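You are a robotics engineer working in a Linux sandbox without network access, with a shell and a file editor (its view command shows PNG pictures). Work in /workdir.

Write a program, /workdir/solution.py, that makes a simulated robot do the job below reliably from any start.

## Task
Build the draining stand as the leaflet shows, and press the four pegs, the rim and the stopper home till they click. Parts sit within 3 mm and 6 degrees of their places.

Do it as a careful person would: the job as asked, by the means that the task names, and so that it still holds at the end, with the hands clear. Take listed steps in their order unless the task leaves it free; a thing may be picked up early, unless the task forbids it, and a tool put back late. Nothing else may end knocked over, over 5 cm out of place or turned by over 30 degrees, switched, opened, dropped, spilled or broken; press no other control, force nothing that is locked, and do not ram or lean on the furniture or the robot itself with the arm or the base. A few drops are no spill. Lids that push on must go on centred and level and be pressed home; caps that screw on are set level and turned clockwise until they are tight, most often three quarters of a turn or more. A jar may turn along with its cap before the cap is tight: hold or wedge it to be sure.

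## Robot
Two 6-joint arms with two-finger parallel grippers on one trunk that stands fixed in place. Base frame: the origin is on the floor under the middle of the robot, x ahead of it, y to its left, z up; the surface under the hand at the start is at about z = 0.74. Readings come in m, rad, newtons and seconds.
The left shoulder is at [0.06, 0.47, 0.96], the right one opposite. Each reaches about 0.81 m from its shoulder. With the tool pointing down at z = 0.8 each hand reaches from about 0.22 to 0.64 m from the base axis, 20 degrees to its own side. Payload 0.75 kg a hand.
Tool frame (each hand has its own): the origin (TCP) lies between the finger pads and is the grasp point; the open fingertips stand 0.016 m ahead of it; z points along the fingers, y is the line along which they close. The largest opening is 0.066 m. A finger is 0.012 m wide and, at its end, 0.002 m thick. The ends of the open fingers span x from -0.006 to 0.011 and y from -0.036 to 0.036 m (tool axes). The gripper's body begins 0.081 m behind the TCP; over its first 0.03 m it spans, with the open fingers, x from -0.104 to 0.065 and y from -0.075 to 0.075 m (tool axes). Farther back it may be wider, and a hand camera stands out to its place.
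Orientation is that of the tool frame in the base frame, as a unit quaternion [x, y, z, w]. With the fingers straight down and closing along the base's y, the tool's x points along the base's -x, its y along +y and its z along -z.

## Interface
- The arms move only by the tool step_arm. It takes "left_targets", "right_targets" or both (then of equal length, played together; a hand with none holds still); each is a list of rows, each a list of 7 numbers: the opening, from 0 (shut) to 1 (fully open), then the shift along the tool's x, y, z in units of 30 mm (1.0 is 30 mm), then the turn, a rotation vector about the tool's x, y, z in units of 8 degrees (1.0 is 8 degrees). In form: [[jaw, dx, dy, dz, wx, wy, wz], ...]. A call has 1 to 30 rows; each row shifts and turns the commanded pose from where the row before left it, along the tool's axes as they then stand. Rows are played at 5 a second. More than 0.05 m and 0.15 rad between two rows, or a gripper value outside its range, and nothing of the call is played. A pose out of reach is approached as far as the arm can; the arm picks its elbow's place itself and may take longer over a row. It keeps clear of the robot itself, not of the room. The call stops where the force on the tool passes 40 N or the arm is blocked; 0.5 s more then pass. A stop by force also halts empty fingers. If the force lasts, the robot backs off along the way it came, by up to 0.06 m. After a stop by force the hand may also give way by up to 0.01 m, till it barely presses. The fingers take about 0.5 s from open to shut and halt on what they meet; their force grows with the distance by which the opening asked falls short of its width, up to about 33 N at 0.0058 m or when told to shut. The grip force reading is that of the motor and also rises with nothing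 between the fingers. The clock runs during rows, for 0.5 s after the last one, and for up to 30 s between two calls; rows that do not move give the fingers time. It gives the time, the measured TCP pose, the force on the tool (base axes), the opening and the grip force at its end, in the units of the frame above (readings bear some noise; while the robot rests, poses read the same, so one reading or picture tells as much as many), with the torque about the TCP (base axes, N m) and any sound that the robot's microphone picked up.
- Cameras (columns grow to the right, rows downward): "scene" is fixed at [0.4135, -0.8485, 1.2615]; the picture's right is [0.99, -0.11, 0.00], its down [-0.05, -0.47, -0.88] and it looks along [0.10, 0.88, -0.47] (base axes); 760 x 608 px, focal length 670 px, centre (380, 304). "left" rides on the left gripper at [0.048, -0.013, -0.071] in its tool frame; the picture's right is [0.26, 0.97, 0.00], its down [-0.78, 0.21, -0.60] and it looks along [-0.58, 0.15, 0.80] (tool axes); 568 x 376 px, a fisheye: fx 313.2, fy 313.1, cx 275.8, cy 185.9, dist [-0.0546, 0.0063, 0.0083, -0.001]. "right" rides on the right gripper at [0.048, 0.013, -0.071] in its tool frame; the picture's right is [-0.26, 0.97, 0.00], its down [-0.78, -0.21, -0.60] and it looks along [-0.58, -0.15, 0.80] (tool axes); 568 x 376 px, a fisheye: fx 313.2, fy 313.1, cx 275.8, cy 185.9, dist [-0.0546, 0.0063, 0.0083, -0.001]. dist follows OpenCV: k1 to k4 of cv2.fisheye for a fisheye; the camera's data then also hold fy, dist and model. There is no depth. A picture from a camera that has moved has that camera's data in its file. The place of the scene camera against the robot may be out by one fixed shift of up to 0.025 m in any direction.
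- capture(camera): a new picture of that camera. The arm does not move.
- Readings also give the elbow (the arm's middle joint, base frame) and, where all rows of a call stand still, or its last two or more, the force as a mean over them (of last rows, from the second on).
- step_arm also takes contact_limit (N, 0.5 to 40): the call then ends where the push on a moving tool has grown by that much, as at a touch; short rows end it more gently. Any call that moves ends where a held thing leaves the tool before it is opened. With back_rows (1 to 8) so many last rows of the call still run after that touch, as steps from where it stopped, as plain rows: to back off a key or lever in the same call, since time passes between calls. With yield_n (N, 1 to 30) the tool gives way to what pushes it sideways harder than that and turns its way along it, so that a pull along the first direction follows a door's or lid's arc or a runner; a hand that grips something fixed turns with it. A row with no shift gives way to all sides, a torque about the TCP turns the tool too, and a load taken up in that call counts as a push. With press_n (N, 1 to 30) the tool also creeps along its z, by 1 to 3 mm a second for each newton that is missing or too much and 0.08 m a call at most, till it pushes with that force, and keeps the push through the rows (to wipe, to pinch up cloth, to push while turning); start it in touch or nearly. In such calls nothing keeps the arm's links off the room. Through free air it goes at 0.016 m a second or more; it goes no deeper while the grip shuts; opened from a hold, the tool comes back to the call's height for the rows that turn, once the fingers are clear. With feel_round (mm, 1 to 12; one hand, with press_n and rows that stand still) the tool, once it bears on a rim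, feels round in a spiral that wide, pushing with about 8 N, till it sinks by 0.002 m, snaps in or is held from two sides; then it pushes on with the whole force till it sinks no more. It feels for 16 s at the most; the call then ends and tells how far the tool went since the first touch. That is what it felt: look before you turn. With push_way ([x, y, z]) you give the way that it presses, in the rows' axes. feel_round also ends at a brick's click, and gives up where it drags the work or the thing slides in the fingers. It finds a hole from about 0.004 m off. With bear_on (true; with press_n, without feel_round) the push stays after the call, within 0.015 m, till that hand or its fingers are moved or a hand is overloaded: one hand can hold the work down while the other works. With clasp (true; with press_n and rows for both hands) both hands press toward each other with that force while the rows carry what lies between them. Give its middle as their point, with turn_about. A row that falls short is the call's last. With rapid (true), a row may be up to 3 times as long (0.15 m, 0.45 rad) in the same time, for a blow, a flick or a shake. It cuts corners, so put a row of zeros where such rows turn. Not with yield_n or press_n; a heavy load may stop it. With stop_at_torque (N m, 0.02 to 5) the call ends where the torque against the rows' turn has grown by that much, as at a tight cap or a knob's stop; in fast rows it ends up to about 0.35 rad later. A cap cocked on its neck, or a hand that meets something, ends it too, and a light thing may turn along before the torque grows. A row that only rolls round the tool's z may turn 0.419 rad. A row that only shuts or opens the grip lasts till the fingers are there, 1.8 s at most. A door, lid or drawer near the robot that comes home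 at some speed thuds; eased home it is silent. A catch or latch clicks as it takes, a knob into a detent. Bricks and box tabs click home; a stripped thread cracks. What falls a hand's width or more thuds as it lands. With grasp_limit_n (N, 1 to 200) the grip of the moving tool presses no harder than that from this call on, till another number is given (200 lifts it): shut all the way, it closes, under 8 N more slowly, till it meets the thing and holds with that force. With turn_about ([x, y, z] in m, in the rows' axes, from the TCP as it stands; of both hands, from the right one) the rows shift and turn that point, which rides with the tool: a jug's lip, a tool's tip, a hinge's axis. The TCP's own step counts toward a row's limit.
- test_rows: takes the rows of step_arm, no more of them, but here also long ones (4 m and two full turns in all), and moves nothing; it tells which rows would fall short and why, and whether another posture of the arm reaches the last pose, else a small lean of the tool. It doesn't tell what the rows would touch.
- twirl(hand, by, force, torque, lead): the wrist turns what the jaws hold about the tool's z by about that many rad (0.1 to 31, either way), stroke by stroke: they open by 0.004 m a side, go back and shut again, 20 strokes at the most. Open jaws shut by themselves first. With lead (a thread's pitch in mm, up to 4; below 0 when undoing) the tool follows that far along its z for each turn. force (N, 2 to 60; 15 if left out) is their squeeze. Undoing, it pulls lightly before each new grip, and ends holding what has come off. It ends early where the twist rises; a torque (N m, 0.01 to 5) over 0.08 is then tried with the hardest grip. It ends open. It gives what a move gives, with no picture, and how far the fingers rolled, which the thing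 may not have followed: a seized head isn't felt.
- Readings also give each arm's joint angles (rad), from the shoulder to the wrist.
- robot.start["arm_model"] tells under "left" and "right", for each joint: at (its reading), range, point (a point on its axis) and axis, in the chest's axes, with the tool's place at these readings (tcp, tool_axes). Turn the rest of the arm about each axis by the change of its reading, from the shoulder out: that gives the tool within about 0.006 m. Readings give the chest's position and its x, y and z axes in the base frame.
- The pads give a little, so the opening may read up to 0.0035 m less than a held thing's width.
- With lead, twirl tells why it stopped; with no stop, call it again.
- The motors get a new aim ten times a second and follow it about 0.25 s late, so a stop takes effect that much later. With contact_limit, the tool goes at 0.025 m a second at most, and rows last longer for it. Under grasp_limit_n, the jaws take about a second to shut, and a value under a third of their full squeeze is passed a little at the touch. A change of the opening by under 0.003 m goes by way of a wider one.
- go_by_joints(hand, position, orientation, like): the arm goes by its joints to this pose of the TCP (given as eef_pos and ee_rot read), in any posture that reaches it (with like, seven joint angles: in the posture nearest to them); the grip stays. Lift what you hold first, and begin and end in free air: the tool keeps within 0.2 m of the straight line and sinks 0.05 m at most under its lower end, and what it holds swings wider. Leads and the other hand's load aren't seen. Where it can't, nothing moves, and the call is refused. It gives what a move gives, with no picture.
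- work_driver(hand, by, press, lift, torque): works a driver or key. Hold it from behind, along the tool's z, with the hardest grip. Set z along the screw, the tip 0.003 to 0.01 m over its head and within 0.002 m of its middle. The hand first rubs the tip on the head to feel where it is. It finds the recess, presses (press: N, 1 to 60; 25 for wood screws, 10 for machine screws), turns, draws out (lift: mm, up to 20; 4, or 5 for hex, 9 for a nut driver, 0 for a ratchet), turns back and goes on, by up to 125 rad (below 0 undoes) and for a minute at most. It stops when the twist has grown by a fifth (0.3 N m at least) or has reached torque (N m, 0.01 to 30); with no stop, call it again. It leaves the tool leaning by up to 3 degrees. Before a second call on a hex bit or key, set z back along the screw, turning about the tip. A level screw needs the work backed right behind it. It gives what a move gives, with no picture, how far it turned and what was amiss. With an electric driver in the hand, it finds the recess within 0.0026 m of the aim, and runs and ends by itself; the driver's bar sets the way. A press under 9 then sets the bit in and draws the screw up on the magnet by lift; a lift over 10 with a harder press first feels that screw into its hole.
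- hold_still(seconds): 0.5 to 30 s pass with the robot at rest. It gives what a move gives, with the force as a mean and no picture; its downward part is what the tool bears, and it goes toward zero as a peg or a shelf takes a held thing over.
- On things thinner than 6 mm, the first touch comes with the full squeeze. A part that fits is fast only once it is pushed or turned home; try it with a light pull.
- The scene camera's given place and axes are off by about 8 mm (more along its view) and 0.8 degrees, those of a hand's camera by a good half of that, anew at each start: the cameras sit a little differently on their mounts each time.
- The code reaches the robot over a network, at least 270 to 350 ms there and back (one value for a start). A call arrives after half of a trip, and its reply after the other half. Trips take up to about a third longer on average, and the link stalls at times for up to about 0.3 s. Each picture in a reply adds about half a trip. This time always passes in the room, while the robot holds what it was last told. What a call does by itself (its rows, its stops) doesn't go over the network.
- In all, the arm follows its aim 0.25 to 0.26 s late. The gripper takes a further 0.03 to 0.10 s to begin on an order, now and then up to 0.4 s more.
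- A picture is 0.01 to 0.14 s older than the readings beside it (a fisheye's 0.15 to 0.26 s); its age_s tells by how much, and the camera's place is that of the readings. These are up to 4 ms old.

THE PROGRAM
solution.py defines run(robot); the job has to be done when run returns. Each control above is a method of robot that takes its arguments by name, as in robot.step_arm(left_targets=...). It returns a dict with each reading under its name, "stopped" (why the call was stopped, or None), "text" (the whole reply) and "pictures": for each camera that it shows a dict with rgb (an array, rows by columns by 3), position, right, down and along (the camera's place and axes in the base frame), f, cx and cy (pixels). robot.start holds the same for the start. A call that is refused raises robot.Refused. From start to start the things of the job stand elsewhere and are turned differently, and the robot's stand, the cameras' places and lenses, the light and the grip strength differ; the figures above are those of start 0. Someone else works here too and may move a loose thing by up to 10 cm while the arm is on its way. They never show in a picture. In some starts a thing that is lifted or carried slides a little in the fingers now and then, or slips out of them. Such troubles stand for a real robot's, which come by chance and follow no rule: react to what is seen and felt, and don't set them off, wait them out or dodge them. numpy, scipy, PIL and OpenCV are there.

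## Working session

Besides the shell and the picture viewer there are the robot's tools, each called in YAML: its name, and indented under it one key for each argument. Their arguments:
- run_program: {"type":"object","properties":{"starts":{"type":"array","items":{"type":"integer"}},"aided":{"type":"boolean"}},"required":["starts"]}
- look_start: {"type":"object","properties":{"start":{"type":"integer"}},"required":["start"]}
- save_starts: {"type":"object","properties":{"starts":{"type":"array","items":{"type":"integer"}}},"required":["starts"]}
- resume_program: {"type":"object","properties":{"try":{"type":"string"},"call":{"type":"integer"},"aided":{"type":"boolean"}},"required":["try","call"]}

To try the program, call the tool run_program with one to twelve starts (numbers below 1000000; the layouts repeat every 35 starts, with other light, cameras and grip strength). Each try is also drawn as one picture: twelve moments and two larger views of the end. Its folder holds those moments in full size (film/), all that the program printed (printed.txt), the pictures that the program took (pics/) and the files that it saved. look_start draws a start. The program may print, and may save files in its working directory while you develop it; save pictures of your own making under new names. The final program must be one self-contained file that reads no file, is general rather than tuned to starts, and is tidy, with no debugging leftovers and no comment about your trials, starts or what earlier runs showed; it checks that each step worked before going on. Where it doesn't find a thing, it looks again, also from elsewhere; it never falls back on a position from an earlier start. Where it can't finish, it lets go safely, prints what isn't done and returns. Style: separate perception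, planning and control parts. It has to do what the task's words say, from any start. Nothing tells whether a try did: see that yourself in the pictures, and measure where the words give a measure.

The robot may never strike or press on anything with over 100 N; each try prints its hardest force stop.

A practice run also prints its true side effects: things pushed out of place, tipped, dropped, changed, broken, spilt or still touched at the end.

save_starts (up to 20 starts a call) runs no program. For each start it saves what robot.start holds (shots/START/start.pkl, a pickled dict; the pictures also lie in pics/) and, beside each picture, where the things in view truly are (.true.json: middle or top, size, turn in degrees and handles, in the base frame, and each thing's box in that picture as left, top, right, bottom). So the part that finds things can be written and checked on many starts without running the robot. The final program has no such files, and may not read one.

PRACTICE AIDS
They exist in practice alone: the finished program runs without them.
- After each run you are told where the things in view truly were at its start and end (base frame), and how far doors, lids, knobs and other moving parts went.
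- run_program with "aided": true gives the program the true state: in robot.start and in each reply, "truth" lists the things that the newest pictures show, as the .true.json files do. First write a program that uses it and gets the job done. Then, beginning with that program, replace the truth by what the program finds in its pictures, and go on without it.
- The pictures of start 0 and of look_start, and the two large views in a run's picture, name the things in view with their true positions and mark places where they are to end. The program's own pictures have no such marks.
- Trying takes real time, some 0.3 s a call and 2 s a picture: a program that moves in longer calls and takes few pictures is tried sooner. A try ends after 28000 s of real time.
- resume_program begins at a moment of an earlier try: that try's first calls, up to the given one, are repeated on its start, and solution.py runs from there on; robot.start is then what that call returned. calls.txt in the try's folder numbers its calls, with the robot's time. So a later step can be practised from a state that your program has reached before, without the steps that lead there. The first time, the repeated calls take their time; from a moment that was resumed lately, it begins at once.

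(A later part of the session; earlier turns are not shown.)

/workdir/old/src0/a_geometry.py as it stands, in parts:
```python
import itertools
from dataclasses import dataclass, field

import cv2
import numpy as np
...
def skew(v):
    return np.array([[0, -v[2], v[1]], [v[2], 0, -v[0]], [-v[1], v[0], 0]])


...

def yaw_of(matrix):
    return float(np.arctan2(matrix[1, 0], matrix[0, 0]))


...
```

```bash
        self.drawing, self.solids = drawing, solids
        self.low, self.high = np.min([s.low for s in solids], axis=0), np.max([s.high for s in solids], axis=0)
        self.middle, half = (self.low + self.high) / 2, (self.high - self.low) / 2
        self.size = norm(half)
        self.bounds = Block(*half[:2] / MM, self.low[2] / MM, self.high[2] / MM, *self.middle[:2] / MM)

    def edges(self, eye):
        """The edges that show from a point in the thing's frame."""
        found = Edges.join([piece for element in self.drawing for piece in element.edges(eye)])
        return found[~self.hides(eye, found.point + 1.5 * MM * unit(eye - found.point), -0.7 * MM)]

    def hides(self, eye, points, grown):
        hidden = np.zeros(len(points), bool)
        near = np.flatnonzero(self.bounds.cuts(eye, points, grown))
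        if len(near):
            for solid in self.solids:
                hidden[near] |= solid.cuts(eye, points[near], grown)
        return hidden

    def distance(self, points):
        return np.min([solid.distance(points) for solid in self.solids], axis=0)

    @cached_property
    def skin(self):
        """Points spread over the thing's surface."""
        axes = [np.linspace(a, b, int((b - a) / (7 * MM)) + 2) for a, b in zip(self.low, self.high)]
        points = np.array(list(itertools.product(*axes)))
        points = points[np.abs(self.distance(points)) < 4 * MM]
        for _ in range(2):
            slope = np.stack([self.distance(points + 1e-4 * e) - self.distance(points - 1e-4 * e) for e in np.eye(3)], axis=1)
            points = points - unit(slope) * self.distance(points)[:, None]
        return points
E
cat > src/c_parts.py <<'E'
from b_shapes import *  # DEV
# ======================================================================================
# The kit and the gripper, in millimetres.
# ======================================================================================


def slab(half_x, half_y, low, high, colour, spacing=3.1, x=0, y=0, outline=(OUTLINE, 1.0), crease=0.6):
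    profile = [(-3, low), (0, low), (0, high), (-3, high)]
    return Sweep(rectangle(half_x, half_y, spacing, 0, x, y), profile, colour, {2: crease} if crease else None, outline)


def mat_shape(half_x=159.1, half_y=398.4, thickness=12.0):
    return Shape([slab(half_x, half_y, -thickness, 0, BLUE, 6.3, crease=0)], [Block(half_x, half_y, -thickness, 0)])


def hoop_holder_shape(half_x=50.1, half_y=105.2, wall=30.4, height=23.3):
    middles = (wall / 2 - half_x, half_x - wall / 2)
    return Shape([slab(wall / 2, half_y, 0, height, WOOD, 3.3, x) for x in middles],
                 [Block(wall / 2, half_y, 0, height, x) for x in middles] + [Block(half_x, half_y, 0, 4)])


def peg_holder_shape(half_x=21.0, half_y=92.5, height=23.3):
    return Shape([slab(half_x, half_y, 0, height, WOOD, 3.3)], [Block(half_x, half_y, 0, height)])


def base_shape(half_x=144.9, half_y=99.6, corner=12.6, wall=17.0, undercut=3.1, floor=6.0,
               row_x=-33.7, rail_y=36.6, bar_y=-62.3, stud=3.5, stud_top=19.9,
               cup_x=104.0, cup_y=44.6, cup=32.7, cup_bore=28.4, cup_top=19.6,
               spout_x=103.8, spout_y=-55.0, spout_bore=3.8, spout_top=19.5):
    studs = [(row_x + end, y) for end in (-92, 92) for y in (rail_y - 35, rail_y + 35, bar_y)] + [(cup_x, cup_y)]
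    side = [(-5, 0), (-undercut, 0), (0, wall - 2), (-1, wall), (-4, wall)]
    drawing = [Sweep(rectangle(half_x, half_y, 3.1, corner), side, WHITE),
               Sweep(circle(60, cup_x, cup_y), [(cup, floor), (cup, cup_top), (cup_bore, cup_top), (cup_bore, floor)],
                     WHITE, {1: 0.4, 2: 0.4}, None),
               Holes([(spout_x, spout_y, spout_top)], EZ, spout_bore, WHITE, count=24)]
    drawing += [Sweep(circle(10, x, y), [(stud, floor), (stud, stud_top), (0, stud_top)], WHITE, {1: 0.3}, None) for x, y in studs]
    solids = [Block(half_x - 4, half_y - 4, 0, floor), Tube(cup_bore, cup, 0, cup_top, cup_x, cup_y),
              Tube(0, 7, 0, spout_top - 1, spout_x, spout_y)]
    solids += [Block(2, half_y - 5, 3, wall - 0.5, side * (half_x - 2.5)) for side in (1, -1)]
    solids += [Block(half_x - 5, 2, 3, wall - 0.5, 0, side * (half_y - 2.5)) for side in (1, -1)]
    return Shape(drawing, solids + [Tube(0, 4, 0, stud_top, x, y) for x, y in studs])


def drilled_shape(half_y, height, holes, hole, end_hole, sunk, colour):
    mouths = Holes([(x, 0, height - sunk) for x in (*holes, -92, 92)], EZ, [hole] * len(holes) + [end_hole] * 2, colour)
    return Shape([slab(102, half_y, 0, height, colour, 2.6), mouths], [Block(102, half_y, 0, height)])


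RAIL_HOLES = (-70, -42, -14, 14, 42, 70)
BAR_HOLES = (-66, -22, 22, 66)


def rail_shape(half_y=11.0, height=18.0, hole=4.36, end_hole=4.33, sunk=1.0):
    return drilled_shape(half_y, height, RAIL_HOLES, hole, end_hole, sunk, WOOD)


def bar_shape(half_y=14.0, height=20.0, hole=6.42, end_hole=4.48, sunk=0.8):
    return drilled_shape(half_y, height, BAR_HOLES, hole, end_hole, sunk, BROWN)


def hoop_shape(half=35.0, wire=4.0, top=90.0):
    spring = top - wire - half
    leg, angle = np.linspace(3, spring, 20), np.linspace(0, np.pi, 42)[1:-1]
    line = np.vstack([np.c_[0 * leg - half, 0 * leg, leg], np.c_[-half * np.cos(angle), 0 * angle, spring + half * np.sin(angle)],
                      np.c_[0 * leg + half, 0 * leg, leg[::-1]]])
    feet = [Sweep(circle(10, x), [(0, 0), (wire - 1, 0), (wire, 1)], GREEN) for x in (-half, half)]
    return Shape([Wire(line, wire, GREEN)] + feet, [Beads(line, wire)])


def peg_shape(shaft=5.9, cap=6.8, cap_low=84.6, cap_high=95.7, tip=2.3, length=100.0, point=4.5):
    return Shape([Sweep(circle(16), [(0, 0), (point, 0), (shaft, 2), (shaft, cap_low)], WOOD),
                  Sweep(circle(20), [(shaft, cap_low), (cap, cap_low), (cap, cap_high), (tip, length), (0, length)], GREEN)],
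                 [Tube(0, shaft, 0, length - 2), Tube(0, cap, cap_low, cap_high), Tube(0, tip, 0, length)])


def grid_shape(radius=24.5, ring=20.3, hub=8.6, bore=4.3, height=8.0):
    return Shape([Sweep(circle(56), [(ring, 0), (radius, 0), (radius, height), (ring, height)], GREEN, {2: 0.5}),
                  Sweep(circle(40), [(radius, height), (ring, height), (ring, 0)], GREEN, {1: 0.6}, None),
                  Sweep(circle(20), [(hub, 0), (hub, height), (bore, height), (bore, 0)], GREEN, {1: 0.5, 2: 1.0}, None)],
                 [Tube(0, radius, 0, height - 0.5)])


def sleeve_shape(radius=28.5, bore=25.5, height=85.0, first_row=20.0, row_pitch=11.0, spot=1.8):
    bearings = [(k + row / 2) * 2 * np.pi / 16 for row in range(5) for k in range(16)]
    axes = np.c_[np.cos(bearings), np.sin(bearings), np.zeros(80)]
    centres = radius * axes + np.outer(np.repeat(first_row + row_pitch * np.arange(5), 16), EZ)
    wall = [(bore, 1), (bore, 0), (radius, 0), (radius, height), (bore, height), (bore, height - 1)]
    return Shape([Sweep(circle(64), wall, STEEL, {1: 0.5, 2: 0.5, 3: 1.0, 4: 1.0}, (SEAM, 0.25)),
                  Holes(centres, axes, spot, STEEL, SPOT, 0.7, 4)], [Tube(bore, radius, 0, height)])


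def rim_shape(flange=28.5, spigot=25.2, bore=21.5, shoulder=8.0, height=16.0):
    profile = [(bore, 1), (bore, 0), (spigot, 0), (spigot, shoulder), (flange, shoulder), (flange, height), (bore, height), (bore, 1)]
    return Shape([Sweep(circle(56), profile, GREEN, {5: 0.6}, (OUTLINE, 1.0)),
                  Sweep(circle(48), [(flange, height), (bore, height), (bore, 0)], GREEN, {1: 0.7}, None)],
                 [Tube(bore, spigot, 0, height), Tube(bore, flange, shoulder, height)])


def stopper_shape(radius=12.0, top=9.5, height=20.0, shoulder=17.5, bore=7.3):
    return Shape([Sweep(circle(36), [(bore, 0), (radius, 0), (radius, shoulder), (top, height), (0, height)], BLACK),
                  Holes([(0, 0, 0)], -EZ, bore, BLACK, weight=0.7)], [Tube(0, radius, 0, shoulder), Tube(0, top, 0, height)])


@dataclass(eq=False)
class Kind:
    """A kind of thing. folds: how often it looks the same in a turn about z (0: round)."""
    name: str
    shape: Shape
    colour: int
    folds: int
    rests: tuple = (np.eye(3),)         # how it may lie on a level surface


UPRIGHT, ON_SIDE, UPTURNED = np.eye(3), turn(EX * np.pi / 2), turn(EX * np.pi)

MAT = Kind("mat", mat_shape(), BLUE, 2)
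HOOP_HOLDER = Kind("hoop holder", hoop_holder_shape(), WOOD, 2)
PEG_HOLDER = Kind("peg holder", peg_holder_shape(), WOOD, 2)
BASE = Kind("base", base_shape(), WHITE, 1)
RAIL = Kind("rail", rail_shape(), WOOD, 2)
BAR = Kind("peg bar", bar_shape(), BROWN, 2)
HOOP = Kind("hoop", hoop_shape(), GREEN, 2, (ON_SIDE,))
PEG = Kind("peg", peg_shape(), WOOD, 0, (ON_SIDE,))
GRID = Kind("grid", grid_shape(), GREEN, 0)
SLEEVE = Kind("sleeve", sleeve_shape(), STEEL, 16, (UPRIGHT, ON_SIDE))
RIM = Kind("rim", rim_shape(), GREEN, 0, (UPRIGHT, UPTURNED))
STOPPER = Kind("stopper", stopper_shape(), BLACK, 0, (UPRIGHT, ON_SIDE, UPTURNED))

# How the kit is packed: the holders on the mat, the hoops and pegs in their holders.
HOOP_HOLDER_PLACE, PEG_HOLDER_PLACE = pose((0.0707, 0.2798, 0)), pose((0.1057, -0.2797, 0))
HOOP_SLOTS = [pose((0, (36 * k - 90) * MM, 4 * MM)) for k in range(6)]
PEG_SLOTS = [pose((0, (67.5 - 45 * k) * MM, 4 * MM)) for k in range(4)]

TABLE_TOP = 0.74
MAT_TOP = TABLE_TOP + 0.012

OPENING = 0.066
FINGER_END = 15.6 * MM


def corners(half_x, half_y, low, high, x=0, y=0):
    return np.array(list(itertools.product((x - half_x, x + half_x), (y - half_y, y + half_y), (low, high))), float)


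def finger_hulls(gap):
    """Both fingers as the corners of convex pieces, in the tool's frame."""
    middle = [(x, y, -35) for x in (-19.2, 19.1) for y in (5, 24)]
    wedge = [(x, y, 15.6) for x in (-1, 8.9) for y in (0, 2)] + middle
    angle = np.arange(12) * np.pi / 6
    bulge = [(x, y, z) for x, z in (*zip(15 + 13.5 * np.cos(angle), -51.5 + 13.5 * np.sin(angle)), (23.1, -44)) for y in (7, 26.2)]
    root = middle + [(x, y, -85) for x in (-30, 20) for y in (7, 26.2)]
    return [(np.array(piece) * MM + (0, gap / 2, 0)) * (1, side, 1) for piece in (wedge, bulge, root) for side in (1, -1)]


def body_hulls(side):
    """The slide, the hand's camera, the housing opposite and the motor; side is 1 for the left hand."""
    return [corners(*box) * MM for box in ((24, 72, -111, -81), (15, 14, -98, -64, 50, -13 * side),
                                           (29, 24, -140, -88, -75), (32, 32, -200, -111))]


class FingerEdges:
    """The outlines of the open fingers as their own camera sees them."""

    def edges(self, eye):
        lines = (((8.87, 2.1, 15.6), (19.1, 24, -35), 14, (0, 1, 1)), ((8.87, 0.07, 15.6), (-1, 0.07, 15.6), 5, (0, -1, 1)),
                 ((-1, 0.07, 15.6), (-19, 5, -35), 14, (0, -1, 0)))
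        pieces = []
        for (a, b, count, outward), side in itertools.product(lines, (1, -1)):
            mirror, way = np.array([1, side, 1]), np.subtract(b, a)
            points = (a + np.linspace(0.1, 0.85, count)[:, None] * way) * MM + (0, OPENING / 2, 0)
            pieces.append(Edges.of(points * mirror, unit(way) * mirror, -unit(outward) * mirror, BLACK, OUTLINE))
        return pieces


FINGERS = Shape([FingerEdges()], [Block(1, 1, -200, -199)])
E
cat > src/d_camera.py <<'E'
from c_parts import *  # DEV
# ======================================================================================
# Perception, part 1: pictures, colours and edges.
# ======================================================================================


class Picture:
    """One picture of a hand's fisheye camera, with its colour maps and the place of the camera."""

    def __init__(self, data):
        self.data = data
        self.rgb = np.asarray(data["rgb"])
        self.focal = np.array([data["f"], data.get("fy", data["f"])])
        self.centre = np.array([data["cx"], data["cy"]]) - 0.5
        self.dist = np.array(data["dist"])
        axes = np.array([data["right"], data["down"], data["along"]]).T
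        self.told = pose(data["position"], Rotation.from_matrix(axes).as_matrix())
        self.pose = self.told
        self.height, self.width = self.rgb.shape[:2]
        self.smooth = cv2.GaussianBlur(self.rgb.astype(np.float32), (0, 0), 0.7)
        self.blocked = np.zeros((self.height, self.width), np.uint8)
        self.colours = self.classify()

    def classify(self):
        """How well each pixel fits each colour, from 0 to 1."""
        logs = np.log(cv2.GaussianBlur(self.smooth, (0, 0), 0.8) + 6)
        red, blue = logs[..., 0] - logs[..., 1], logs[..., 2] - logs[..., 1]
        warm = red - blue
        bright = np.maximum(np.maximum(self.smooth[..., 0], self.smooth[..., 1]), self.smooth[..., 2])
        return {
            GREEN: ramp(-np.maximum(red, blue), 0.14, 0.32),
            WOOD: ramp(warm, 0.24, 0.42) * ramp(red, -0.10, 0.0) * ramp(red, 0.45, 0.30),
            BROWN: ramp(red, 0.17, 0.28) * ramp(red, 0.7, 0.55),
            WHITE: ramp(np.abs(warm), 0.38, 0.24) * ramp(np.abs(red + blue), 0.45, 0.3) * ramp(bright, 70, 120),
            BLACK: ramp(bright, 72, 44) * ramp(np.abs(warm), 0.42, 0.24) * ramp(red + blue, -0.5, -0.3),
            BLUE: ramp(-warm, 0.16, 0.30) * ramp(-warm, 0.78, 0.64),
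            STEEL: ramp(warm, 0.42, 0.28) * ramp(red + blue, -0.45, -0.3),
        }

    @cached_property
    def spots(self):
        """The middles of small dark spots on a grey or bluish ground."""
        shade = np.log(self.smooth[..., 2] + 12)
        dips = [cv2.morphologyEx(shade, cv2.MORPH_CLOSE, np.ones(size, np.uint8)) - shade for size in ((1, 13), (13, 1))]
        dip = cv2.GaussianBlur(np.minimum(*dips), (0, 0), 0.8)
        ground = cv2.blur(self.colours[STEEL], (11, 11))
        rows, columns = np.nonzero((dip > 0.09) & (dip >= cv2.dilate(dip, np.ones((5, 5)))) & (ground > 0.9) & (self.blocked == 0))
        return np.c_[columns, rows].astype(float)

    def pixels(self, points):
        """Where points, given in the camera's frame, show."""
        off = np.maximum(np.hypot(points[:, 0], points[:, 1]), 1e-12)
        angle = np.arctan2(off, points[:, 2])
        return points[:, :2] * (self.bend(angle) / off)[:, None] * self.focal + self.centre

    def bend(self, angle):
        square = np.minimum(angle, 1.4) ** 2
        k = self.dist
        return angle * (1 + square * (k[0] + square * (k[1] + square * (k[2] + square * k[3]))))

    def project(self, points):
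        return self.pixels(carry(inverse(self.pose), np.atleast_2d(points)))

    def sights(self, pixels):
        """The lines of sight of pixels, in the base frame."""
        flat = (np.atleast_2d(pixels) - self.centre) / self.focal
        off = np.maximum(np.linalg.norm(flat, axis=1), 1e-9)
        table = np.linspace(0, 1.4, 400)
        angle = np.interp(off, self.bend(table), table)
        return np.c_[flat * (np.sin(angle) / off)[:, None], np.cos(angle)] @ self.pose[:3, :3].T

    def on_level(self, pixels, z):
        """Where the lines of sight of pixels meet the level plane at height z."""
        ways = self.sights(pixels)
        return self.pose[:3, 3] + ways * ((z - self.pose[2, 3]) / np.minimum(ways[:, 2], -1e-3))[:, None]

    def block_out(self, hulls):
        """Marks the pixels behind convex pieces, given by their corners, and those outside the lens's circle."""
        mask = np.zeros_like(self.blocked)
        between = np.linspace(0, 1, 8, endpoint=False)[None, :, None]
        for hull in hulls:
            points = carry(inverse(self.pose), hull)
            if points[:, 2].max() > 0.005:
                points[:, 2] = np.maximum(points[:, 2], 0.002)
                order = cv2.convexHull((points[:, :2] / points[:, 2:]).astype(np.float32), returnPoints=False)[:, 0]
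                ways = unit(points[order])
                line = (ways[:, None] * (1 - between) + np.roll(ways, -1, axis=0)[:, None] * between).reshape(-1, 3)
                cv2.fillPoly(mask, [np.rint(self.pixels(line)).astype(np.int32)], 1)
        rows, columns = np.ogrid[:self.height, :self.width]
        mask[np.hypot(columns - self.centre[0], rows - self.centre[1]) > 1.0 * self.focal[0]] = 1
        self.blocked = cv2.dilate(mask, cv2.getStructuringElement(cv2.MORPH_ELLIPSE, (11, 11)))

    def open_at(self, pixels, border=4):
        """Which pixels lie in the picture and not behind the robot."""
        column, row = np.rint(np.clip(pixels, -1, 1e4)).astype(int).T
        inside = (column >= border) & (column < self.width - border) & (row >= border) & (row < self.height - border)
        inside[inside] = self.blocked[row[inside], column[inside]] == 0
        return inside

    def find_edges(self, pixels, normals, edges, reach):
        """Along each normal, the offset (px) of the best edge of the right kind, and its strength."""
        stride = 0.5 if reach <= 6 else 1.0
        side, half = int(2.5 / stride), int(1 / stride)
        offsets = np.arange(-int(reach / stride) - side - 1, int(reach / stride) + side + 2) * stride
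        places = pixels[:, None] + offsets[None, :, None] * normals[:, None]
        along = normals[:, None, ::-1] * (1, -1) * np.where(edges.kind == SPOT, 0.3, 1.0)[:, None, None]
        rgb = sum(sample(self.smooth, places + k * along) for k in (-1, 0, 1)) / 3
        own = np.zeros(places.shape[:2], np.float32)
        for colour in np.unique(edges.colour):
            own[edges.colour == colour] = sample(self.colours[colour], places[edges.colour == colour])

        def at(values, shift):
            return values[:, side + shift:len(offsets) - side + shift]

        fall = at(rgb, -half) - at(rgb, half)
        level = 25 + 0.5 * (at(rgb, -half) + at(rgb, half)).max(axis=2)
        by_colour = ((edges.kind == OUTLINE) & (edges.colour != WHITE) & (edges.colour != BLACK))[:, None]
        dark = ((edges.kind == OUTLINE) & (edges.colour == BLACK))[:, None]
        steep = np.where(by_colour | (edges.kind == SEAM)[:, None], np.linalg.norm(fall, axis=2),
                         np.maximum(fall.mean(axis=2) * np.where(dark, -1.7, 1.7), 0))
        gate = at(own, -side) * np.where(by_colour, ramp(at(own, -side) - at(own, side), 0.1, 0.6), 1)
        peak = (steep[:, 1:-1] >= steep[:, :-2]) & (steep[:, 1:-1] > steep[:, 2:])
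        contrast = (steep / level)[:, 1:-1]
        strength = peak * gate[:, 1:-1] * ramp(contrast, 0.04, 0.18)
        centres = offsets[side + 1:-side - 1]
        best = np.argmax(strength * (0.4 + np.minimum(contrast, 0.8)) / (1 + (centres / reach) ** 2), axis=1)
        rows = np.arange(len(pixels))
        a, b, c = (steep[rows, best + k] for k in range(3))
        found = centres[best] + stride * 0.5 * (a - c) / np.minimum(a - 2 * b + c, -1e-6) * peak[rows, best]
        return found, strength[rows, best] * self.open_at(pixels + found[:, None] * normals, 2)


def sample(image, pixels):
    """The values of an image at a table of pixels."""
    return cv2.remap(image, pixels.astype(np.float32), None, cv2.INTER_LINEAR, borderMode=cv2.BORDER_REPLICATE)
E
cat > src/e_fitting.py <<'E'
from d_camera import *  # DEV
# ======================================================================================
# Perception, part 2: laying a shape over a picture until its edges fit.
# ======================================================================================

EDGE_NOISE = 0.7            # px, of one edge sample
OUTLINE_BIAS = 0.25         # px by which blur may swell or shrink a whole outline


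def shown_edges(picture, shape, place, others):
    """The edges of a thing that a picture should show, and their share of all that face the camera."""
    eye = picture.pose[:3, 3]
    edges = shape.edges(carry(inverse(place), eye))
    points = carry(place, edges.point)
    keep = picture.open_at(picture.project(points))
    drawn_in = points + 3 * MM * unit(eye - points)
    for other, other_place in others:
        if keep.any():
            back = inverse(other_place)
            margin = -1 * MM if other is MAT.shape else 0.7 * MM
            keep[keep] = ~other.hides(carry(back, eye), carry(back, drawn_in[keep]), margin)
    return edges[keep], edges.weight[keep].sum() / max(edges.weight.sum(), 1e-9)


class Overlay:
    """Edges as they show in a picture, and how they move there with a step of their thing."""

    def __init__(self, picture, edges, place):
        self.edges = edges
        points = carry(place, edges.point)
        self.pixels = picture.project(points)
        shift = np.stack([(picture.project(points + 1e-5 * axis) - self.pixels) / 1e-5 for axis in np.eye(3)], axis=2)
        self.motion = np.concatenate([shift, np.cross((points - place[:3, 3])[:, None], shift)], axis=2)
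        normals = unit(np.einsum("nij,nj->ni", shift, edges.tangent @ place[:3, :3].T))[:, ::-1] * (1, -1)
        inward = np.einsum("nij,nj->ni", shift, edges.inward @ place[:3, :3].T)
        self.normals = np.where((np.sum(normals * inward, axis=1) > 0)[:, None], -normals, normals)
        self.slope = np.einsum("ni,nij->nj", self.normals, self.motion)

    def doubt(self, covariance):
        """By how many pixels the edges may be off."""
        return float(np.sqrt(np.mean(np.sum(self.slope @ covariance * self.slope, axis=1))))


@dataclass
class Fit:
    """Where a thing fits a picture best, what that tells about its pose, and how well it fits."""
    pose: np.ndarray
    information: np.ndarray
    pull: np.ndarray            # the gradient that the edges still have against the prior
    agreement: float            # the share of the shown edges that were found in their places
    share: float                # the share of the thing's edges that show
    found: float                # the number of edge samples that were found in their places
    surprise: float             # the distance from the prior, in standard deviations
    overlay: Overlay  # DEV
    hits: np.ndarray  # DEV


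class Blobs:
    """A picture's colour maps, blurred to several scales, for finding a thing from far off."""

    def __init__(self, picture, maps=None):
        self.picture, self.maps, self.blurred = picture, dict(maps or {}), {}

    def map(self, colour, scale):
        picture = self.picture
        if colour not in self.maps:
            self.maps[colour] = spot_map(picture, picture.spots) if colour == STEEL else picture.colours[colour]
        if (colour, scale) not in self.blurred:
            known = (picture.blocked == 0).astype(np.float32)
            size = (2 * int(scale * 1.2) + 1,) * 2
            total, count = (cv2.blur(cv2.blur(m, size), size) for m in (self.maps[colour] * known, known))
            self.blurred[colour, scale] = total / np.maximum(count, 0.05)
        return self.blurred[colour, scale]

    def scores(self, overlay, steps, scale):
        """How well the outlines fit the colours after each of many steps."""
        edges = overlay.edges
        pixels = overlay.pixels + (steps @ overlay.motion.reshape(-1, 6).T).reshape(len(steps), -1, 2)
        usable = self.picture.open_at(pixels.reshape(-1, 2)).reshape(pixels.shape[:2])
        response = np.zeros(pixels.shape[:2])
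        for colour in np.unique(edges.colour):
            mine = edges.colour == colour
            image, across = self.map(colour, scale), overlay.normals[mine] * (scale + 1.5)
            if colour == STEEL:
                response[:, mine] = sample(image, pixels[:, mine])
            else:
                response[:, mine] = sample(image, pixels[:, mine] - across) - sample(image, pixels[:, mine] + across)
        return np.mean(response * usable, axis=1)


def spot_map(picture, spots):
    image = np.zeros((picture.height, picture.width), np.float32)
    for spot in spots.astype(int):
        cv2.circle(image, tuple(map(int, spot)), 3, 1.0, -1)
    return image


def coarse_overlay(picture, shape, place, others):
    edges, _ = shown_edges(picture, shape, place, others)
    edges = edges[(edges.kind == OUTLINE) | (edges.kind == SPOT)]
    return Overlay(picture, edges[::len(edges) // 130 + 1], place) if len(edges) >= 8 else None


def search(blobs, shape, place, covariance, others):
    """The pose within the prior at which a thing's outline fits the colours best, by annealed sampling."""
    random = np.random.default_rng(0)
    stiffness, spread, best = np.linalg.inv(covariance), covariance, place
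    for _ in range(7):
        overlay = coarse_overlay(blobs.picture, shape, best, others)
        if overlay is None:
            break
        doubt = overlay.doubt(spread)
        scale = 8 if doubt > 14 else 4 if doubt > 6 else 2 if doubt > 2.5 else 1
        steps = random.standard_normal((500, 6)) @ np.linalg.cholesky(spread).T
        steps[0] = 0
        offsets = steps + difference(best, place)
        scores = blobs.scores(overlay, steps, scale)
        scores -= 0.006 * max(scores.max(), 0.05) * np.sum(offsets @ stiffness * offsets, axis=1)
        elite = steps[np.argsort(-scores)[:30]]
        best = nudged(best, elite[:5].mean(axis=0))
        spread = 0.8 * np.cov(elite.T) + 0.1 * spread
        if doubt < 1.5:
            break
    return best


def refine(picture, shape, start, place, covariance, others, reaches):
    """Pulls a thing from a starting pose onto the nearest edges; place and covariance are its prior."""
    stiffness = np.zeros((7, 7))
    stiffness[:6, :6], stiffness[6, 6] = np.linalg.inv(covariance), OUTLINE_BIAS ** -2
    best = start
    for k, reach in enumerate(reaches):
        if k == 0 or k == len(reaches) - 1 or reaches[k - 1] > 4:
            edges, share = shown_edges(picture, shape, best, others)
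            if len(edges) < 8:
                return None
        overlay = Overlay(picture, edges, best)
        offset, strength = picture.find_edges(overlay.pixels, overlay.normals, edges, reach)
        slope = np.c_[overlay.slope, edges.kind == OUTLINE]
        step, prior = np.zeros(7), np.r_[difference(best, place), 0]
        for width in np.maximum(np.array([1, 0.6, 0.4, 0.3]) * reach, 0.9):
            weight = strength * edges.weight / (1 + ((offset - slope @ step) / width) ** 2) ** 2 / max(EDGE_NOISE, reach / 4) ** 2
            information = slope.T @ (slope * weight[:, None])
            step = np.linalg.solve(information + stiffness, slope.T @ (weight * offset) - stiffness @ prior)
        best = nudged(best, step[:6])
    hits = edges.weight * ramp(strength, 0.1, 0.5) * (np.abs(offset - slope @ step) < 1.1)
    information = information[:6, :6] - np.outer(information[6, :6], information[6, :6]) / (information[6, 6] + stiffness[6, 6])
    moved = difference(best, place)
    pull = stiffness[:6, :6] @ moved
    return Fit(best, information, pull, hits.sum() / edges.weight.sum(), share, hits.sum(), float(np.sqrt(moved @ pull)),
               overlay, hits,  # DEV
               )


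def align(picture, shape, place, covariance, others=(), blobs=None):
    """The best fit of a thing in a picture, given its prior; None if too little of it shows."""
    edges, _ = shown_edges(picture, shape, place, others)
    if len(edges) < 8:
        return None
    doubt = Overlay(picture, edges, place).doubt(covariance)
    if doubt < 1.0:
        return refine(picture, shape, place, place, covariance, others, (3, 2))
    fits = [refine(picture, shape, place, place, covariance, others, (8, 5, 3, 2) if doubt > 2 else (5, 3, 2))]
    if doubt > 3 and (doubt > 6 or fits[0] is None or fits[0].agreement < 0.7):
        start = search(blobs or Blobs(picture), shape, place, covariance, others)
        fits.append(refine(picture, shape, start, place, covariance, others, (3, 3, 2, 2) if shape is SLEEVE.shape else (7, 4, 3, 2)))
    return max(filter(None, fits), key=lambda fit: fit.found * fit.agreement, default=None)
E
python3 - <<'E'
s=open('/workdir/old/src0/e_kinematics.py').read()
s=s.replace("from a_geometry import *  # DEV","from e_fitting import *  # DEV").replace("The arm's kinematics, and how its true place differs from its readings.","The kinematics of an arm.")
s=s[:s.index("    def jacobian")]+'''    def jacobian(self, joints):
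        """The step of the tool for each joint's turn."""
        elbow, wrist, tool = self.links(joints)
        waist = about_z(self.sense * joints[0])
        forearm = waist @ about_y(joints[1] + joints[2])
        axes = np.array([self.sense * EZ, waist[:, 1], waist[:, 1], self.sense * forearm[:, 2],
                         (forearm @ about_z(self.sense * joints[3]))[:, 1], self.sense * tool[:3, 2]])
        points = np.array([self.shoulder, self.shoulder, elbow, wrist, wrist, wrist])
        return np.c_[np.cross(axes, tool[:3, 3] - points), axes].T
'''
open('/workdir/src/f_kinematics.py','w').write(s)
E
cat > src/g_scene.py <<'E'
from f_kinematics import *  # DEV
# ======================================================================================
# Perception, part 3: one Kalman filter over the errors of both arms and the poses of all things.
# ======================================================================================

FIT_NOISE = scatter(0.08 * MM, 0.06 * DEG)      # what no single picture can tell better
SLACK = np.array([1.2, 1.5, 1.5, 2.0, 2.0, 2.0]) * 1e-3     # rad: joint errors that the arm model misses
SLACK_RANGE = 0.35                              # rad of travel over which they change


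class Unknown:
    """Six numbers of the belief: a pose, or a value for each joint."""

    def __init__(self, value, span):
        self.value, self.span = value, span

    def nudge(self, step):
        self.value = nudged(self.value, step) if self.value.ndim == 2 else self.value + step


class Belief:
    """The covariance of all unknowns. Rows say how a step depends on the steps of all unknowns."""

    def __init__(self):
        self.unknowns, self.covariance = [], np.zeros((0, 0))

    def add(self, value, covariance):
        size = len(self.covariance)
        self.covariance = np.pad(self.covariance, (0, 6))
        self.unknowns.append(Unknown(value, slice(size, size + 6)))
        self.loosen(self.unknowns[-1], covariance)
        return self.unknowns[-1]

    def rows(self, *terms):
        rows = np.zeros((6, len(self.covariance)))
        for unknown, matrix in terms:
            rows[:, unknown.span] += matrix
        return rows

    def spread(self, rows):
        return rows @ self.covariance @ rows.T

    def loosen(self, unknown, covariance, keep=1.0):
        """Keeps a share of an unknown's error and adds a new one."""
        self.covariance[unknown.span] *= keep
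        self.covariance[:, unknown.span] *= keep
        self.covariance[unknown.span, unknown.span] += covariance

    def rewrite(self, unknown, value, rows):
        """Gives an unknown a new meaning, as a function of the others."""
        across, own = rows @ self.covariance, self.spread(rows)
        self.covariance[unknown.span], self.covariance[:, unknown.span] = across, across.T
        self.covariance[unknown.span, unknown.span] = own
        unknown.value = value

    def learn(self, rows, information, evidence, noise):
        """Takes in a measurement of a step, given as its information matrix and vector."""
        across = self.covariance @ rows.T
        mix = np.linalg.inv(np.eye(6) + information @ (rows @ across + noise))
        change = across @ mix @ evidence
        self.covariance -= across @ mix @ information @ across.T
        self.covariance = (self.covariance + self.covariance.T) / 2
        for unknown in self.unknowns:
            unknown.nudge(change[unknown.span])


class Arm:
    """Where an arm truly is at given readings: its joints' offsets, its stand and its camera's mount."""

    def __init__(self, name, start, belief):
        self.name, self.belief = name, belief
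        self.side = 1 if name == "left" else -1
        self.chain = Chain(start["arm_model"][name], np.array(start["chest position"], float))
        self.told_mount = inverse(self.told_tool(start)) @ Picture(start["pictures"][name]).told
        self.stand = belief.add(pose(self.chain.shoulder), 0)
        self.offsets, self.sag, self.slack = (belief.add(np.zeros(6), 0) for _ in range(3))
        self.mount = belief.add(self.told_mount, scatter(4.5 * MM, 0.3 * DEG))
        self.joints, self.gap = self.chain.backward(self.told_tool(start)), OPENING
        self.distrust()

    def distrust(self):
        """Keeps the estimates of the arm's errors but forgets how sure they were."""
        self.belief.loosen(self.stand, scatter(8 * MM, 0.7 * DEG), keep=0)
        self.belief.loosen(self.offsets, np.diag(np.array([25, 25, 25, 45, 45, 45]) ** 2 * 1e-6), keep=0)
        self.belief.loosen(self.sag, np.diag(np.array([1e-3, 15, 15, 15, 15, 1e-3]) ** 2 * 1e-6), keep=0)
        self.belief.loosen(self.slack, np.diag(SLACK ** 2), keep=0)

    def told_tool(self, reading):
        return pose(reading[self.name + "_eef_pos"], Rotation.from_quat(reading[self.name + "_ee_rot"]).as_matrix())

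    def move_to(self, joints):
        keep = np.exp(-norm(joints - self.joints) / SLACK_RANGE)
        self.belief.loosen(self.slack, np.diag(SLACK ** 2) * (1 - keep ** 2), keep)
        self.slack.value = self.slack.value * keep
        self.joints = joints

    def loads(self, joints):
        """How hard gravity turns each joint, roughly between -1 and 1."""
        upper, fore = np.sin(joints[..., 1] + self.chain.crook), np.sin(joints[..., 1] + joints[..., 2])
        roll, pitch, zero = self.chain.sense * joints[..., 3], joints[..., 4], np.zeros_like(upper)
        level = np.cos(joints[..., 1] + joints[..., 2])
        hand = fore * np.cos(pitch) + level * np.sin(pitch) * np.cos(roll)
        return np.stack([zero, 0.55 * upper + 0.35 * fore + 0.1 * hand - 0.6, 0.75 * fore + 0.25 * hand - 0.7,
                         -fore * np.sin(pitch) * np.sin(roll), fore * np.cos(pitch) * np.cos(roll) + level * np.sin(pitch), zero], axis=-1)

    def errors(self, joints):
        return self.offsets.value + self.slack.value + self.sag.value * self.loads(joints)

    def footing(self):
        return self.stand.value @ pose(-self.chain.shoulder)

    def links(self, joints):
        """The true elbow, wrist and tool's pose at given readings."""
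        elbow, wrist, tool = self.chain.links(joints + self.errors(joints))
        footing = self.footing()
        return carry(footing, elbow), carry(footing, wrist), footing @ tool

    def tool(self, joints=None):
        return self.links(self.joints if joints is None else joints)[2]

    def camera(self):
        return self.tool() @ self.mount.value

    def solve(self, tools):
        """The readings at which the tool truly is at one pose or many; NaN where it cannot get there."""
        true = self.chain.backward(inverse(self.footing()) @ tools)
        return true - self.errors(true - self.errors(true))

    def tool_rows(self, point):
        """How the tool's step about a point depends on the arm's unknowns."""
        joints = self.joints + self.errors(self.joints)
        turning = lever(self.tool()[:3, 3], point) @ in_axes(self.stand.value[:3, :3]) @ self.chain.jacobian(joints)
        return self.belief.rows((self.stand, lever(self.stand.value[:3, 3], point)), (self.offsets, turning),
                                (self.slack, turning), (self.sag, turning * self.loads(self.joints)))

    def riding_rows(self, unknown, point):
        """The same for a frame that rides on the tool."""
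        tool = self.tool()
        own = lever(carry(tool, unknown.value[:3, 3]), point) @ in_axes(tool[:3, :3])
        return self.tool_rows(point) + self.belief.rows((unknown, own))

    def hulls(self):
        """The gripper and the forearm as convex pieces in the base frame."""
        elbow, wrist, tool = self.links(self.joints)
        cube = corners(30, 30, -30, 30) * MM
        return [carry(tool, hull) for hull in finger_hulls(self.gap) + body_hulls(self.side)] \
            + [np.vstack([cube + wrist, cube + elbow])]


class Thing:
    """A thing of the job. Its unknown is its pose in the base frame or, while it is held, in the tool's."""

    def __init__(self, kind, belief):
        self.kind, self.shape, self.belief = kind, kind.shape, belief
        self.unknown = belief.add(np.eye(4), 0)
        self.found, self.holder = False, None

    @property
    def pose(self):
        return self.holder.tool() @ self.unknown.value if self.holder else self.unknown.value

    @property
    def middle(self):
        return carry(self.pose, self.shape.middle)

    def rows(self, point):
        if self.holder:
            return self.holder.riding_rows(self.unknown, point)
        return self.belief.rows((self.unknown, lever(self.pose[:3, 3], point)))

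    def play(self, covariance, pivot=None, place=None):
        """The covariance of the thing's step from that of a motion about a pivot; a round thing has no spin."""
        place = self.pose if place is None else place
        middle = carry(place, self.shape.middle)
        to_middle, unspun = lever(middle if pivot is None else pivot, middle), np.eye(6)
        if self.kind.folds == 0:
            unspun[3:, 3:] -= 0.99 * np.outer(place[:3, 2], place[:3, 2])
        matrix = lever(middle, place[:3, 3]) @ unspun @ to_middle
        return matrix @ covariance @ matrix.T

    def expect(self, place, covariance, beside=None):
        """Starts afresh from a pose, which may be known only against another thing."""
        self.found, self.holder = True, None
        self.belief.rewrite(self.unknown, place, beside.rows(place[:3, 3]) if beside else self.belief.rows())
        self.belief.loosen(self.unknown, covariance)

    def loosen(self, covariance, pivot=None):
        """Allows for a motion, given in the base frame, that the thing may have made."""
        axes = in_axes(self.holder.tool()[:3, :3].T) if self.holder else np.eye(6)
        self.belief.loosen(self.unknown, axes @ self.play(covariance, pivot) @ axes.T)

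    def attach(self, arm):
        place, tool = self.pose, arm.tool()
        rows = in_axes(tool[:3, :3].T) @ (self.rows(place[:3, 3]) - arm.tool_rows(place[:3, 3]))
        self.belief.rewrite(self.unknown, inverse(tool) @ place, rows)
        self.holder = arm

    def detach(self):
        place = self.pose
        self.belief.rewrite(self.unknown, place, self.rows(place[:3, 3]))
        self.holder = None


@dataclass(eq=False)
class View:
    """A picture with the arm that took it and the readings of both arms at that time."""
    picture: Picture
    arm: Arm
    postures: dict


class Scene:
    """All that is known about the arms and the things."""

    def __init__(self, start):
        belief = self.belief = Belief()
        self.left, self.right = self.arms = [Arm(name, start, belief) for name in ("left", "right")]
        kinds = [BASE, MAT, HOOP_HOLDER, PEG_HOLDER, BAR, SLEEVE, RIM, GRID, STOPPER] + [RAIL] * 2 + [HOOP] * 6 + [PEG] * 4
        self.things = [Thing(kind, belief) for kind in kinds]
        self.base, self.mat, self.hoop_holder, self.peg_holder, self.bar, self.sleeve, self.rim, self.grid, self.stopper = self.things[:9]
        self.rails, self.hoops, self.pegs = self.things[9:11], self.things[11:17], self.things[17:]

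    def known(self, *but):
        return [thing for thing in self.things if thing.found and thing not in but]

    def bodies(self, *but):
        return [(thing.shape, thing.pose) for thing in self.known(*but)]

    def view(self, arm, data):
        picture = Picture(data)
        postures = {each: (each.joints, each.gap) for each in self.arms}
        postures[arm] = (arm.chain.backward(picture.told @ inverse(arm.told_mount)), arm.gap)
        return View(picture, arm, postures)

    def enter(self, view):
        """Puts the arms where they were for a view, and its camera where it is now believed to have been."""
        for arm, (joints, gap) in view.postures.items():
            arm.move_to(joints)
            arm.gap = gap
        view.picture.pose = view.arm.camera()
        view.picture.block_out([hull for arm in self.arms for hull in arm.hulls()[:6 if arm is view.arm else None]])

    def against_camera(self, view, thing):
        point = thing.pose[:3, 3]
        return thing.rows(point) - view.arm.riding_rows(view.arm.mount, point)

    def fit(self, view, thing, blobs=None):
        """How a thing fits a view that has been entered; nothing is learnt from it yet."""
        view.picture.pose = view.arm.camera()
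        covariance = self.belief.spread(self.against_camera(view, thing)) + FIT_NOISE
        return align(view.picture, thing.shape, thing.pose, covariance, self.bodies(thing), blobs)

    def accept(self, view, thing, fit):
        evidence = fit.information @ difference(fit.pose, thing.pose) + fit.pull
        self.belief.learn(self.against_camera(view, thing), fit.information, evidence, FIT_NOISE)
        view.picture.pose = view.arm.camera()

    def observe(self, view, things=None):
        """Learns from all things that a view shows, the surest first, and returns their fits."""
        self.enter(view)
        blobs, fits = Blobs(view.picture), {}
        for thing in things or self.known():
            fit = self.fit(view, thing, blobs) if thing.found else None
            if fit:
                fits[thing] = fit
                if convincing(thing, fit):
                    self.accept(view, thing, fit)
        hook('observed', self, view, fits)  # DEV
        return fits

    def fit_mount(self, arm, views):
        """Finds the camera's place on the gripper from the outlines of the open fingers."""
        data = dict(views[0].picture.data, rgb=np.median([view.picture.rgb for view in views], axis=0))
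        picture = Picture(data)
        picture.colours[BLACK] = ramp(picture.smooth.max(axis=2), 100, 60)
        rows = -self.belief.rows((arm.mount, lever(arm.mount.value[:3, 3], np.zeros(3))))
        for noise in (scatter(1 * MM, 0.3 * DEG), FIT_NOISE):
            picture.pose = arm.mount.value
            fit = refine(picture, FINGERS, np.eye(4), np.eye(4), self.belief.spread(rows) + FIT_NOISE, (), (45, 30, 18, 10, 5, 3, 2))
            self.belief.learn(rows, fit.information, fit.information @ difference(fit.pose, np.eye(4)) + fit.pull, noise)
        return fit.agreement


def convincing(thing, fit):
    return fit is not None and fit.agreement > 0.45 and fit.found > 12 and fit.surprise < 7


def hook(*args):  # DEV
    for f in HOOKS: f(*args)  # DEV
HOOKS = []  # DEV
E
cat > dev/vis.py <<'E'
import sys; sys.path[:0]=['/workdir/src','/workdir/dev']
import pickle,time,glob,os
import importlib
globals().update({k:v for k,v in vars(importlib.import_module(os.path.basename(sorted(glob.glob('/workdir/src/[a-z]_*.py'))[-1])[:-3])).items() if not k.startswith('__')})
from sheet import sheet
from plot import plot
np.set_printoptions(precision=2,suppress=True,linewidth=200)
def load(run):
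    log=pickle.load(open(f'/workdir/runs/{run}/log.pkl','rb')); return [e for e in log if e[0]=='pic']
def start_of(s): return pickle.load(open(f'/workdir/shots/{s%35}/start.pkl','rb'))
def draw(p,fits,s=1,text='',names=True):
    im=cv2.resize(np.ascontiguousarray(p.rgb[:,:,::-1]).astype(np.uint8),None,fx=s,fy=s,interpolation=cv2.INTER_CUBIC)
    cv2.drawContours(im,cv2.findContours(cv2.resize(p.blocked,None,fx=s,fy=s,interpolation=0),cv2.RETR_LIST,1)[0],-1,(120,60,60))
    for t,f in fits.items():
        for u,h in zip(f.overlay.pixels,f.hits):
            cv2.circle(im,tuple(np.rint(((u+.5)*s-.5)*8).astype(int)),int(2+2*s),(0,255,255) if h>.05 else (0,0,255),-1,cv2.LINE_AA,3)
        if names: cv2.putText(im,f'{f.agreement:.2f}',tuple((f.overlay.pixels.mean(0)*s).astype(int)),0,.4,(255,0,255) if convincing(t,f) else (0,0,255),1)
    cv2.putText(im,text,(4,im.shape[0]-6),0,.5,(0,0,255),1)
    return im
E
cat > dev/t1.py <<'E'
from vis import *
run,s,dx,dy=sys.argv[1],int(sys.argv[2]),float(sys.argv[3]),float(sys.argv[4])
st=start_of(s); P=load(run); S=Scene(st); V=[]
for e in P:
    if e[2][0]=='r':
        a=S.left if e[1]=='left' else S.right; o=S.right if a is S.left else S.left
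        o.joints=o.solve(pose((.3,.5*o.side,1.05),np.diag([-1.,1,-1]))); V.append(S.view(a,e[3]))
for a in S.arms:
    v=[x for x in V if x.arm is a]
    if v: print(a.name,len(v),S.fit_mount(a,v[:10]),difference(a.mount.value,a.told_mount)*1e3)
flat=scatter((.003,.003,.0001),(.001,.001,.01))
o=lambda x,y,z=.752,yaw=0: flat_pose(x+dx,y+dy,z,yaw*DEG)
S.base.expect(o(.525,.015,yaw=-90),flat); S.mat.expect(o(.4793,.0152),flat); S.hoop_holder.expect(o(.55,.295),flat); S.peg_holder.expect(o(.585,-.2645),flat)
S.bar.expect(o(.37,.015,yaw=90),flat)
for t,x in zip(S.rails,(.365,.42)): t.expect(o(x,.28,yaw=90),flat)
for t,k in zip(S.hoops,HOOP_SLOTS): t.expect(S.hoop_holder.pose@k,scatter(.0005,.02),S.hoop_holder)
for t,k in zip(S.pegs,PEG_SLOTS): t.expect(S.peg_holder.pose@k,scatter(.0005,(.02,.02,.001)),S.peg_holder)
t0=time.time(); ims=[]
for it in range(2):
    for a in S.arms: a.distrust()
    ag={}; ims=[]
    for v in V:
        S.enter(v); P0=v.arm.tool(); F=S.observe(v); d=difference(v.arm.tool(),P0)
        for t,f in F.items(): ag.setdefault(t.kind.name,[]).append(f.agreement)
        ims.append(draw(v.picture,F,text=f'{norm(d[:3])*1e3:.1f}mm {norm(d[3:])/DEG:.2f}'))
        print(f'{norm(d[:3])*1e3:.1f}',end=' ')
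    print(); print(time.time()-t0,{k:round(np.mean(v),2) for k,v in ag.items()})
    for a in S.arms: print(a.offsets.value*1e3,a.sag.value*1e3,difference(a.stand.value,pose(a.chain.shoulder))*1e3,difference(a.mount.value,a.told_mount)*1e3)
sheet(ims[::max(1,len(ims)//9)][:9],'/workdir/v/s.png',3)
E
cd dev && python3 t1.py 006_start15 15 .05 .1
```

```text
rm: cannot remove 'dev/fr.py': No such file or directory
Traceback (most recent call last):
  File "/workdir/dev/t1.py", line 1, in <module>
    from vis import *
  File "/workdir/dev/vis.py", line 4, in <module>
    globals().update({k:v for k,v in vars(importlib.import_module(os.path.basename(sorted(glob.glob('/workdir/src/[a-z]_*.py'))[-1])[:-3])).items() if not k.startswith('__')})
                                          ~~~~~~~~~~~~~~~~~~~~~~~^^^^^^^^^^^^^^^^^^^^^^^^^^^^^^^^^^^^^^^^^^^^^^^^^^^^^^^^^^^^^^^^^^^^^^^^^
  File "/workdir/src/g_scene.py", line 1, in <module>
    from f_kinematics import *  # DEV
    ^^^^^^^^^^^^^^^^^^^^^^^^^^
  File "/workdir/src/f_kinematics.py", line 1, in <module>
    from e_fitting import *  # DEV
    ^^^^^^^^^^^^^^^^^^^^^^^
  File "/workdir/src/e_fitting.py", line 1, in <module>
    from d_camera import *  # DEV
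    ^^^^^^^^^^^^^^^^^^^^^^
  File "/workdir/src/d_camera.py", line 1, in <module>
    from c_parts import *  # DEV
    ^^^^^^^^^^^^^^^^^^^^^
  File "/workdir/src/c_parts.py", line 1, in <module>
    from b_shapes import *  # DEV
    ^^^^^^^^^^^^^^^^^^^^^^
  File "/workdir/src/b_shapes.py", line 1, in <module>
    from a_geometry import *  # DEV
    ^^^^^^^^^^^^^^^^^^^^^^^^
ModuleNotFoundError: No module named 'a_geometry'
```

```bash
cd /workdir && cp old/src0/a_geometry.py src/ && python3 - <<'E'
s=open('/workdir/src/a_geometry.py').read()
s=s.replace("import itertools\nfrom dataclasses import dataclass, field\n","import itertools\nfrom dataclasses import dataclass\nfrom functools import cached_property\n")
s=s.replace('''def yaw_of''','''def lever(origin, point):
    """Turns a step taken about one origin into the same motion taken about another point."""
    matrix = np.eye(6)
    matrix[:3, 3:] = -skew(point - origin)
    return matrix


def in_axes(rotation):
    """Turns a step given in some axes into the outer axes."""
    return np.kron(np.eye(2), rotation)


def scatter(shift, angle):
    """The covariance of a step from its standard deviations along and about the axes."""
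    return np.diag(np.r_[np.broadcast_to(shift, 3), np.broadcast_to(angle, 3)] ** 2)


def ramp(value, low, high):
    return np.clip((value - low) / (high - low), 0, 1)


def yaw_of''')
open('/workdir/src/a_geometry.py','w').write(s)
E
ls src dev; cd dev && python3 t1.py 006_start15 15 .05 .1
```

```text
dev:
G.pkl
__pycache__
cams.pkl
lib0.py
m15.pkl
plot.py
poses5.pkl
sheet.py
t1.py
vis.py

src:
__pycache__
a_geometry.py
b_shapes.py
c_parts.py
d_camera.py
e_fitting.py
f_kinematics.py
g_scene.py
left 36 1.0 [  4.13   0.22  -0.84  -5.07 -10.32   0.31]
right 36 1.0 [-6.04  2.51  4.08 -3.1  -5.4  -4.28]
5.7 2.3 0.7 1.0 1.6 3.4 1.3 1.3 0.7 1.1 0.8 0.5 0.6 2.0 0.9 1.6 0.5 0.1 0.3 1.4 0.6 0.6 0.9 0.9 0.8 1.1 0.8 0.5 0.6 0.2 0.7 0.3 0.3 0.4 0.6 0.7 10.9 9.4 1.8 6.6 3.6 3.7 2.6 3.5 2.2 2.9 2.0 1.7 0.6 3.1 0.7 1.1 0.5 1.6 3.3 0.5 0.8 1.6 1.4 1.7 0.9 0.9 0.7 0.5 1.0 0.0 0.4 1.8 0.6 1.7 0.6 0.7 
7.73003888130188 {'base': np.float64(0.92), 'mat': np.float64(0.67), 'peg holder': np.float64(0.38), 'peg bar': np.float64(0.67), 'peg': np.float64(0.71), 'hoop holder': np.float64(0.73), 'hoop': np.float64(0.78), 'rail': np.float64(0.89)}
[-22.28  -2.65   3.48  70.44  -8.64  12.01] [ 0.    1.9   4.9   3.85 -5.22  0.  ] [-0.22  3.01  0.7  -5.17  3.26  0.12] [  3.9    0.42  -0.34  -5.   -12.21   0.6 ]
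[-22.95   1.85  -0.74  -6.18 -34.63 -51.46] [  0.     3.87 -27.79   3.23   6.37   0.  ] [-5.66  0.41 -0.82 -3.39  0.68 24.77] [-5.71  2.12  3.83 -5.74 -8.45 -6.11]
1.4 0.7 0.5 1.0 1.3 2.0 0.7 0.9 0.6 0.5 0.7 0.3 0.4 1.5 0.7 1.2 0.4 0.1 0.3 1.0 0.5 0.5 0.8 0.9 0.6 1.0 0.7 0.3 0.6 0.2 0.7 0.5 0.3 0.3 0.5 0.7 0.8 1.1 1.6 2.2 0.8 1.2 0.8 0.5 0.6 2.6 1.5 0.6 0.7 2.6 0.6 1.1 1.0 1.0 2.7 0.4 0.4 1.4 1.6 1.9 0.5 1.0 0.9 0.4 1.0 0.0 0.6 1.0 0.6 1.6 0.4 0.4 
15.81873893737793 {'base': np.float64(0.94), 'mat': np.float64(0.7), 'peg holder': np.float64(0.39), 'peg bar': np.float64(0.67), 'peg': np.float64(0.74), 'hoop holder': np.float64(0.72), 'hoop': np.float64(0.78), 'rail': np.float64(0.89)}
[-19.63  -2.11   3.02  70.92  -8.81  11.8 ] [ 0.    0.75  7.14  3.39 -5.09  0.  ] [-0.34  3.04  1.17 -5.03  3.77  3.04] [  3.75   0.48  -0.26  -5.13 -12.55   0.61]
[-28.93   3.86  -3.01  -7.3  -35.24 -52.01] [  0.     2.32 -25.74   1.4    4.44   0.  ] [-6.44  0.78 -0.3  -2.41  2.59 30.17] [-5.63  2.03  3.71 -5.35 -8.28 -6.47]
```

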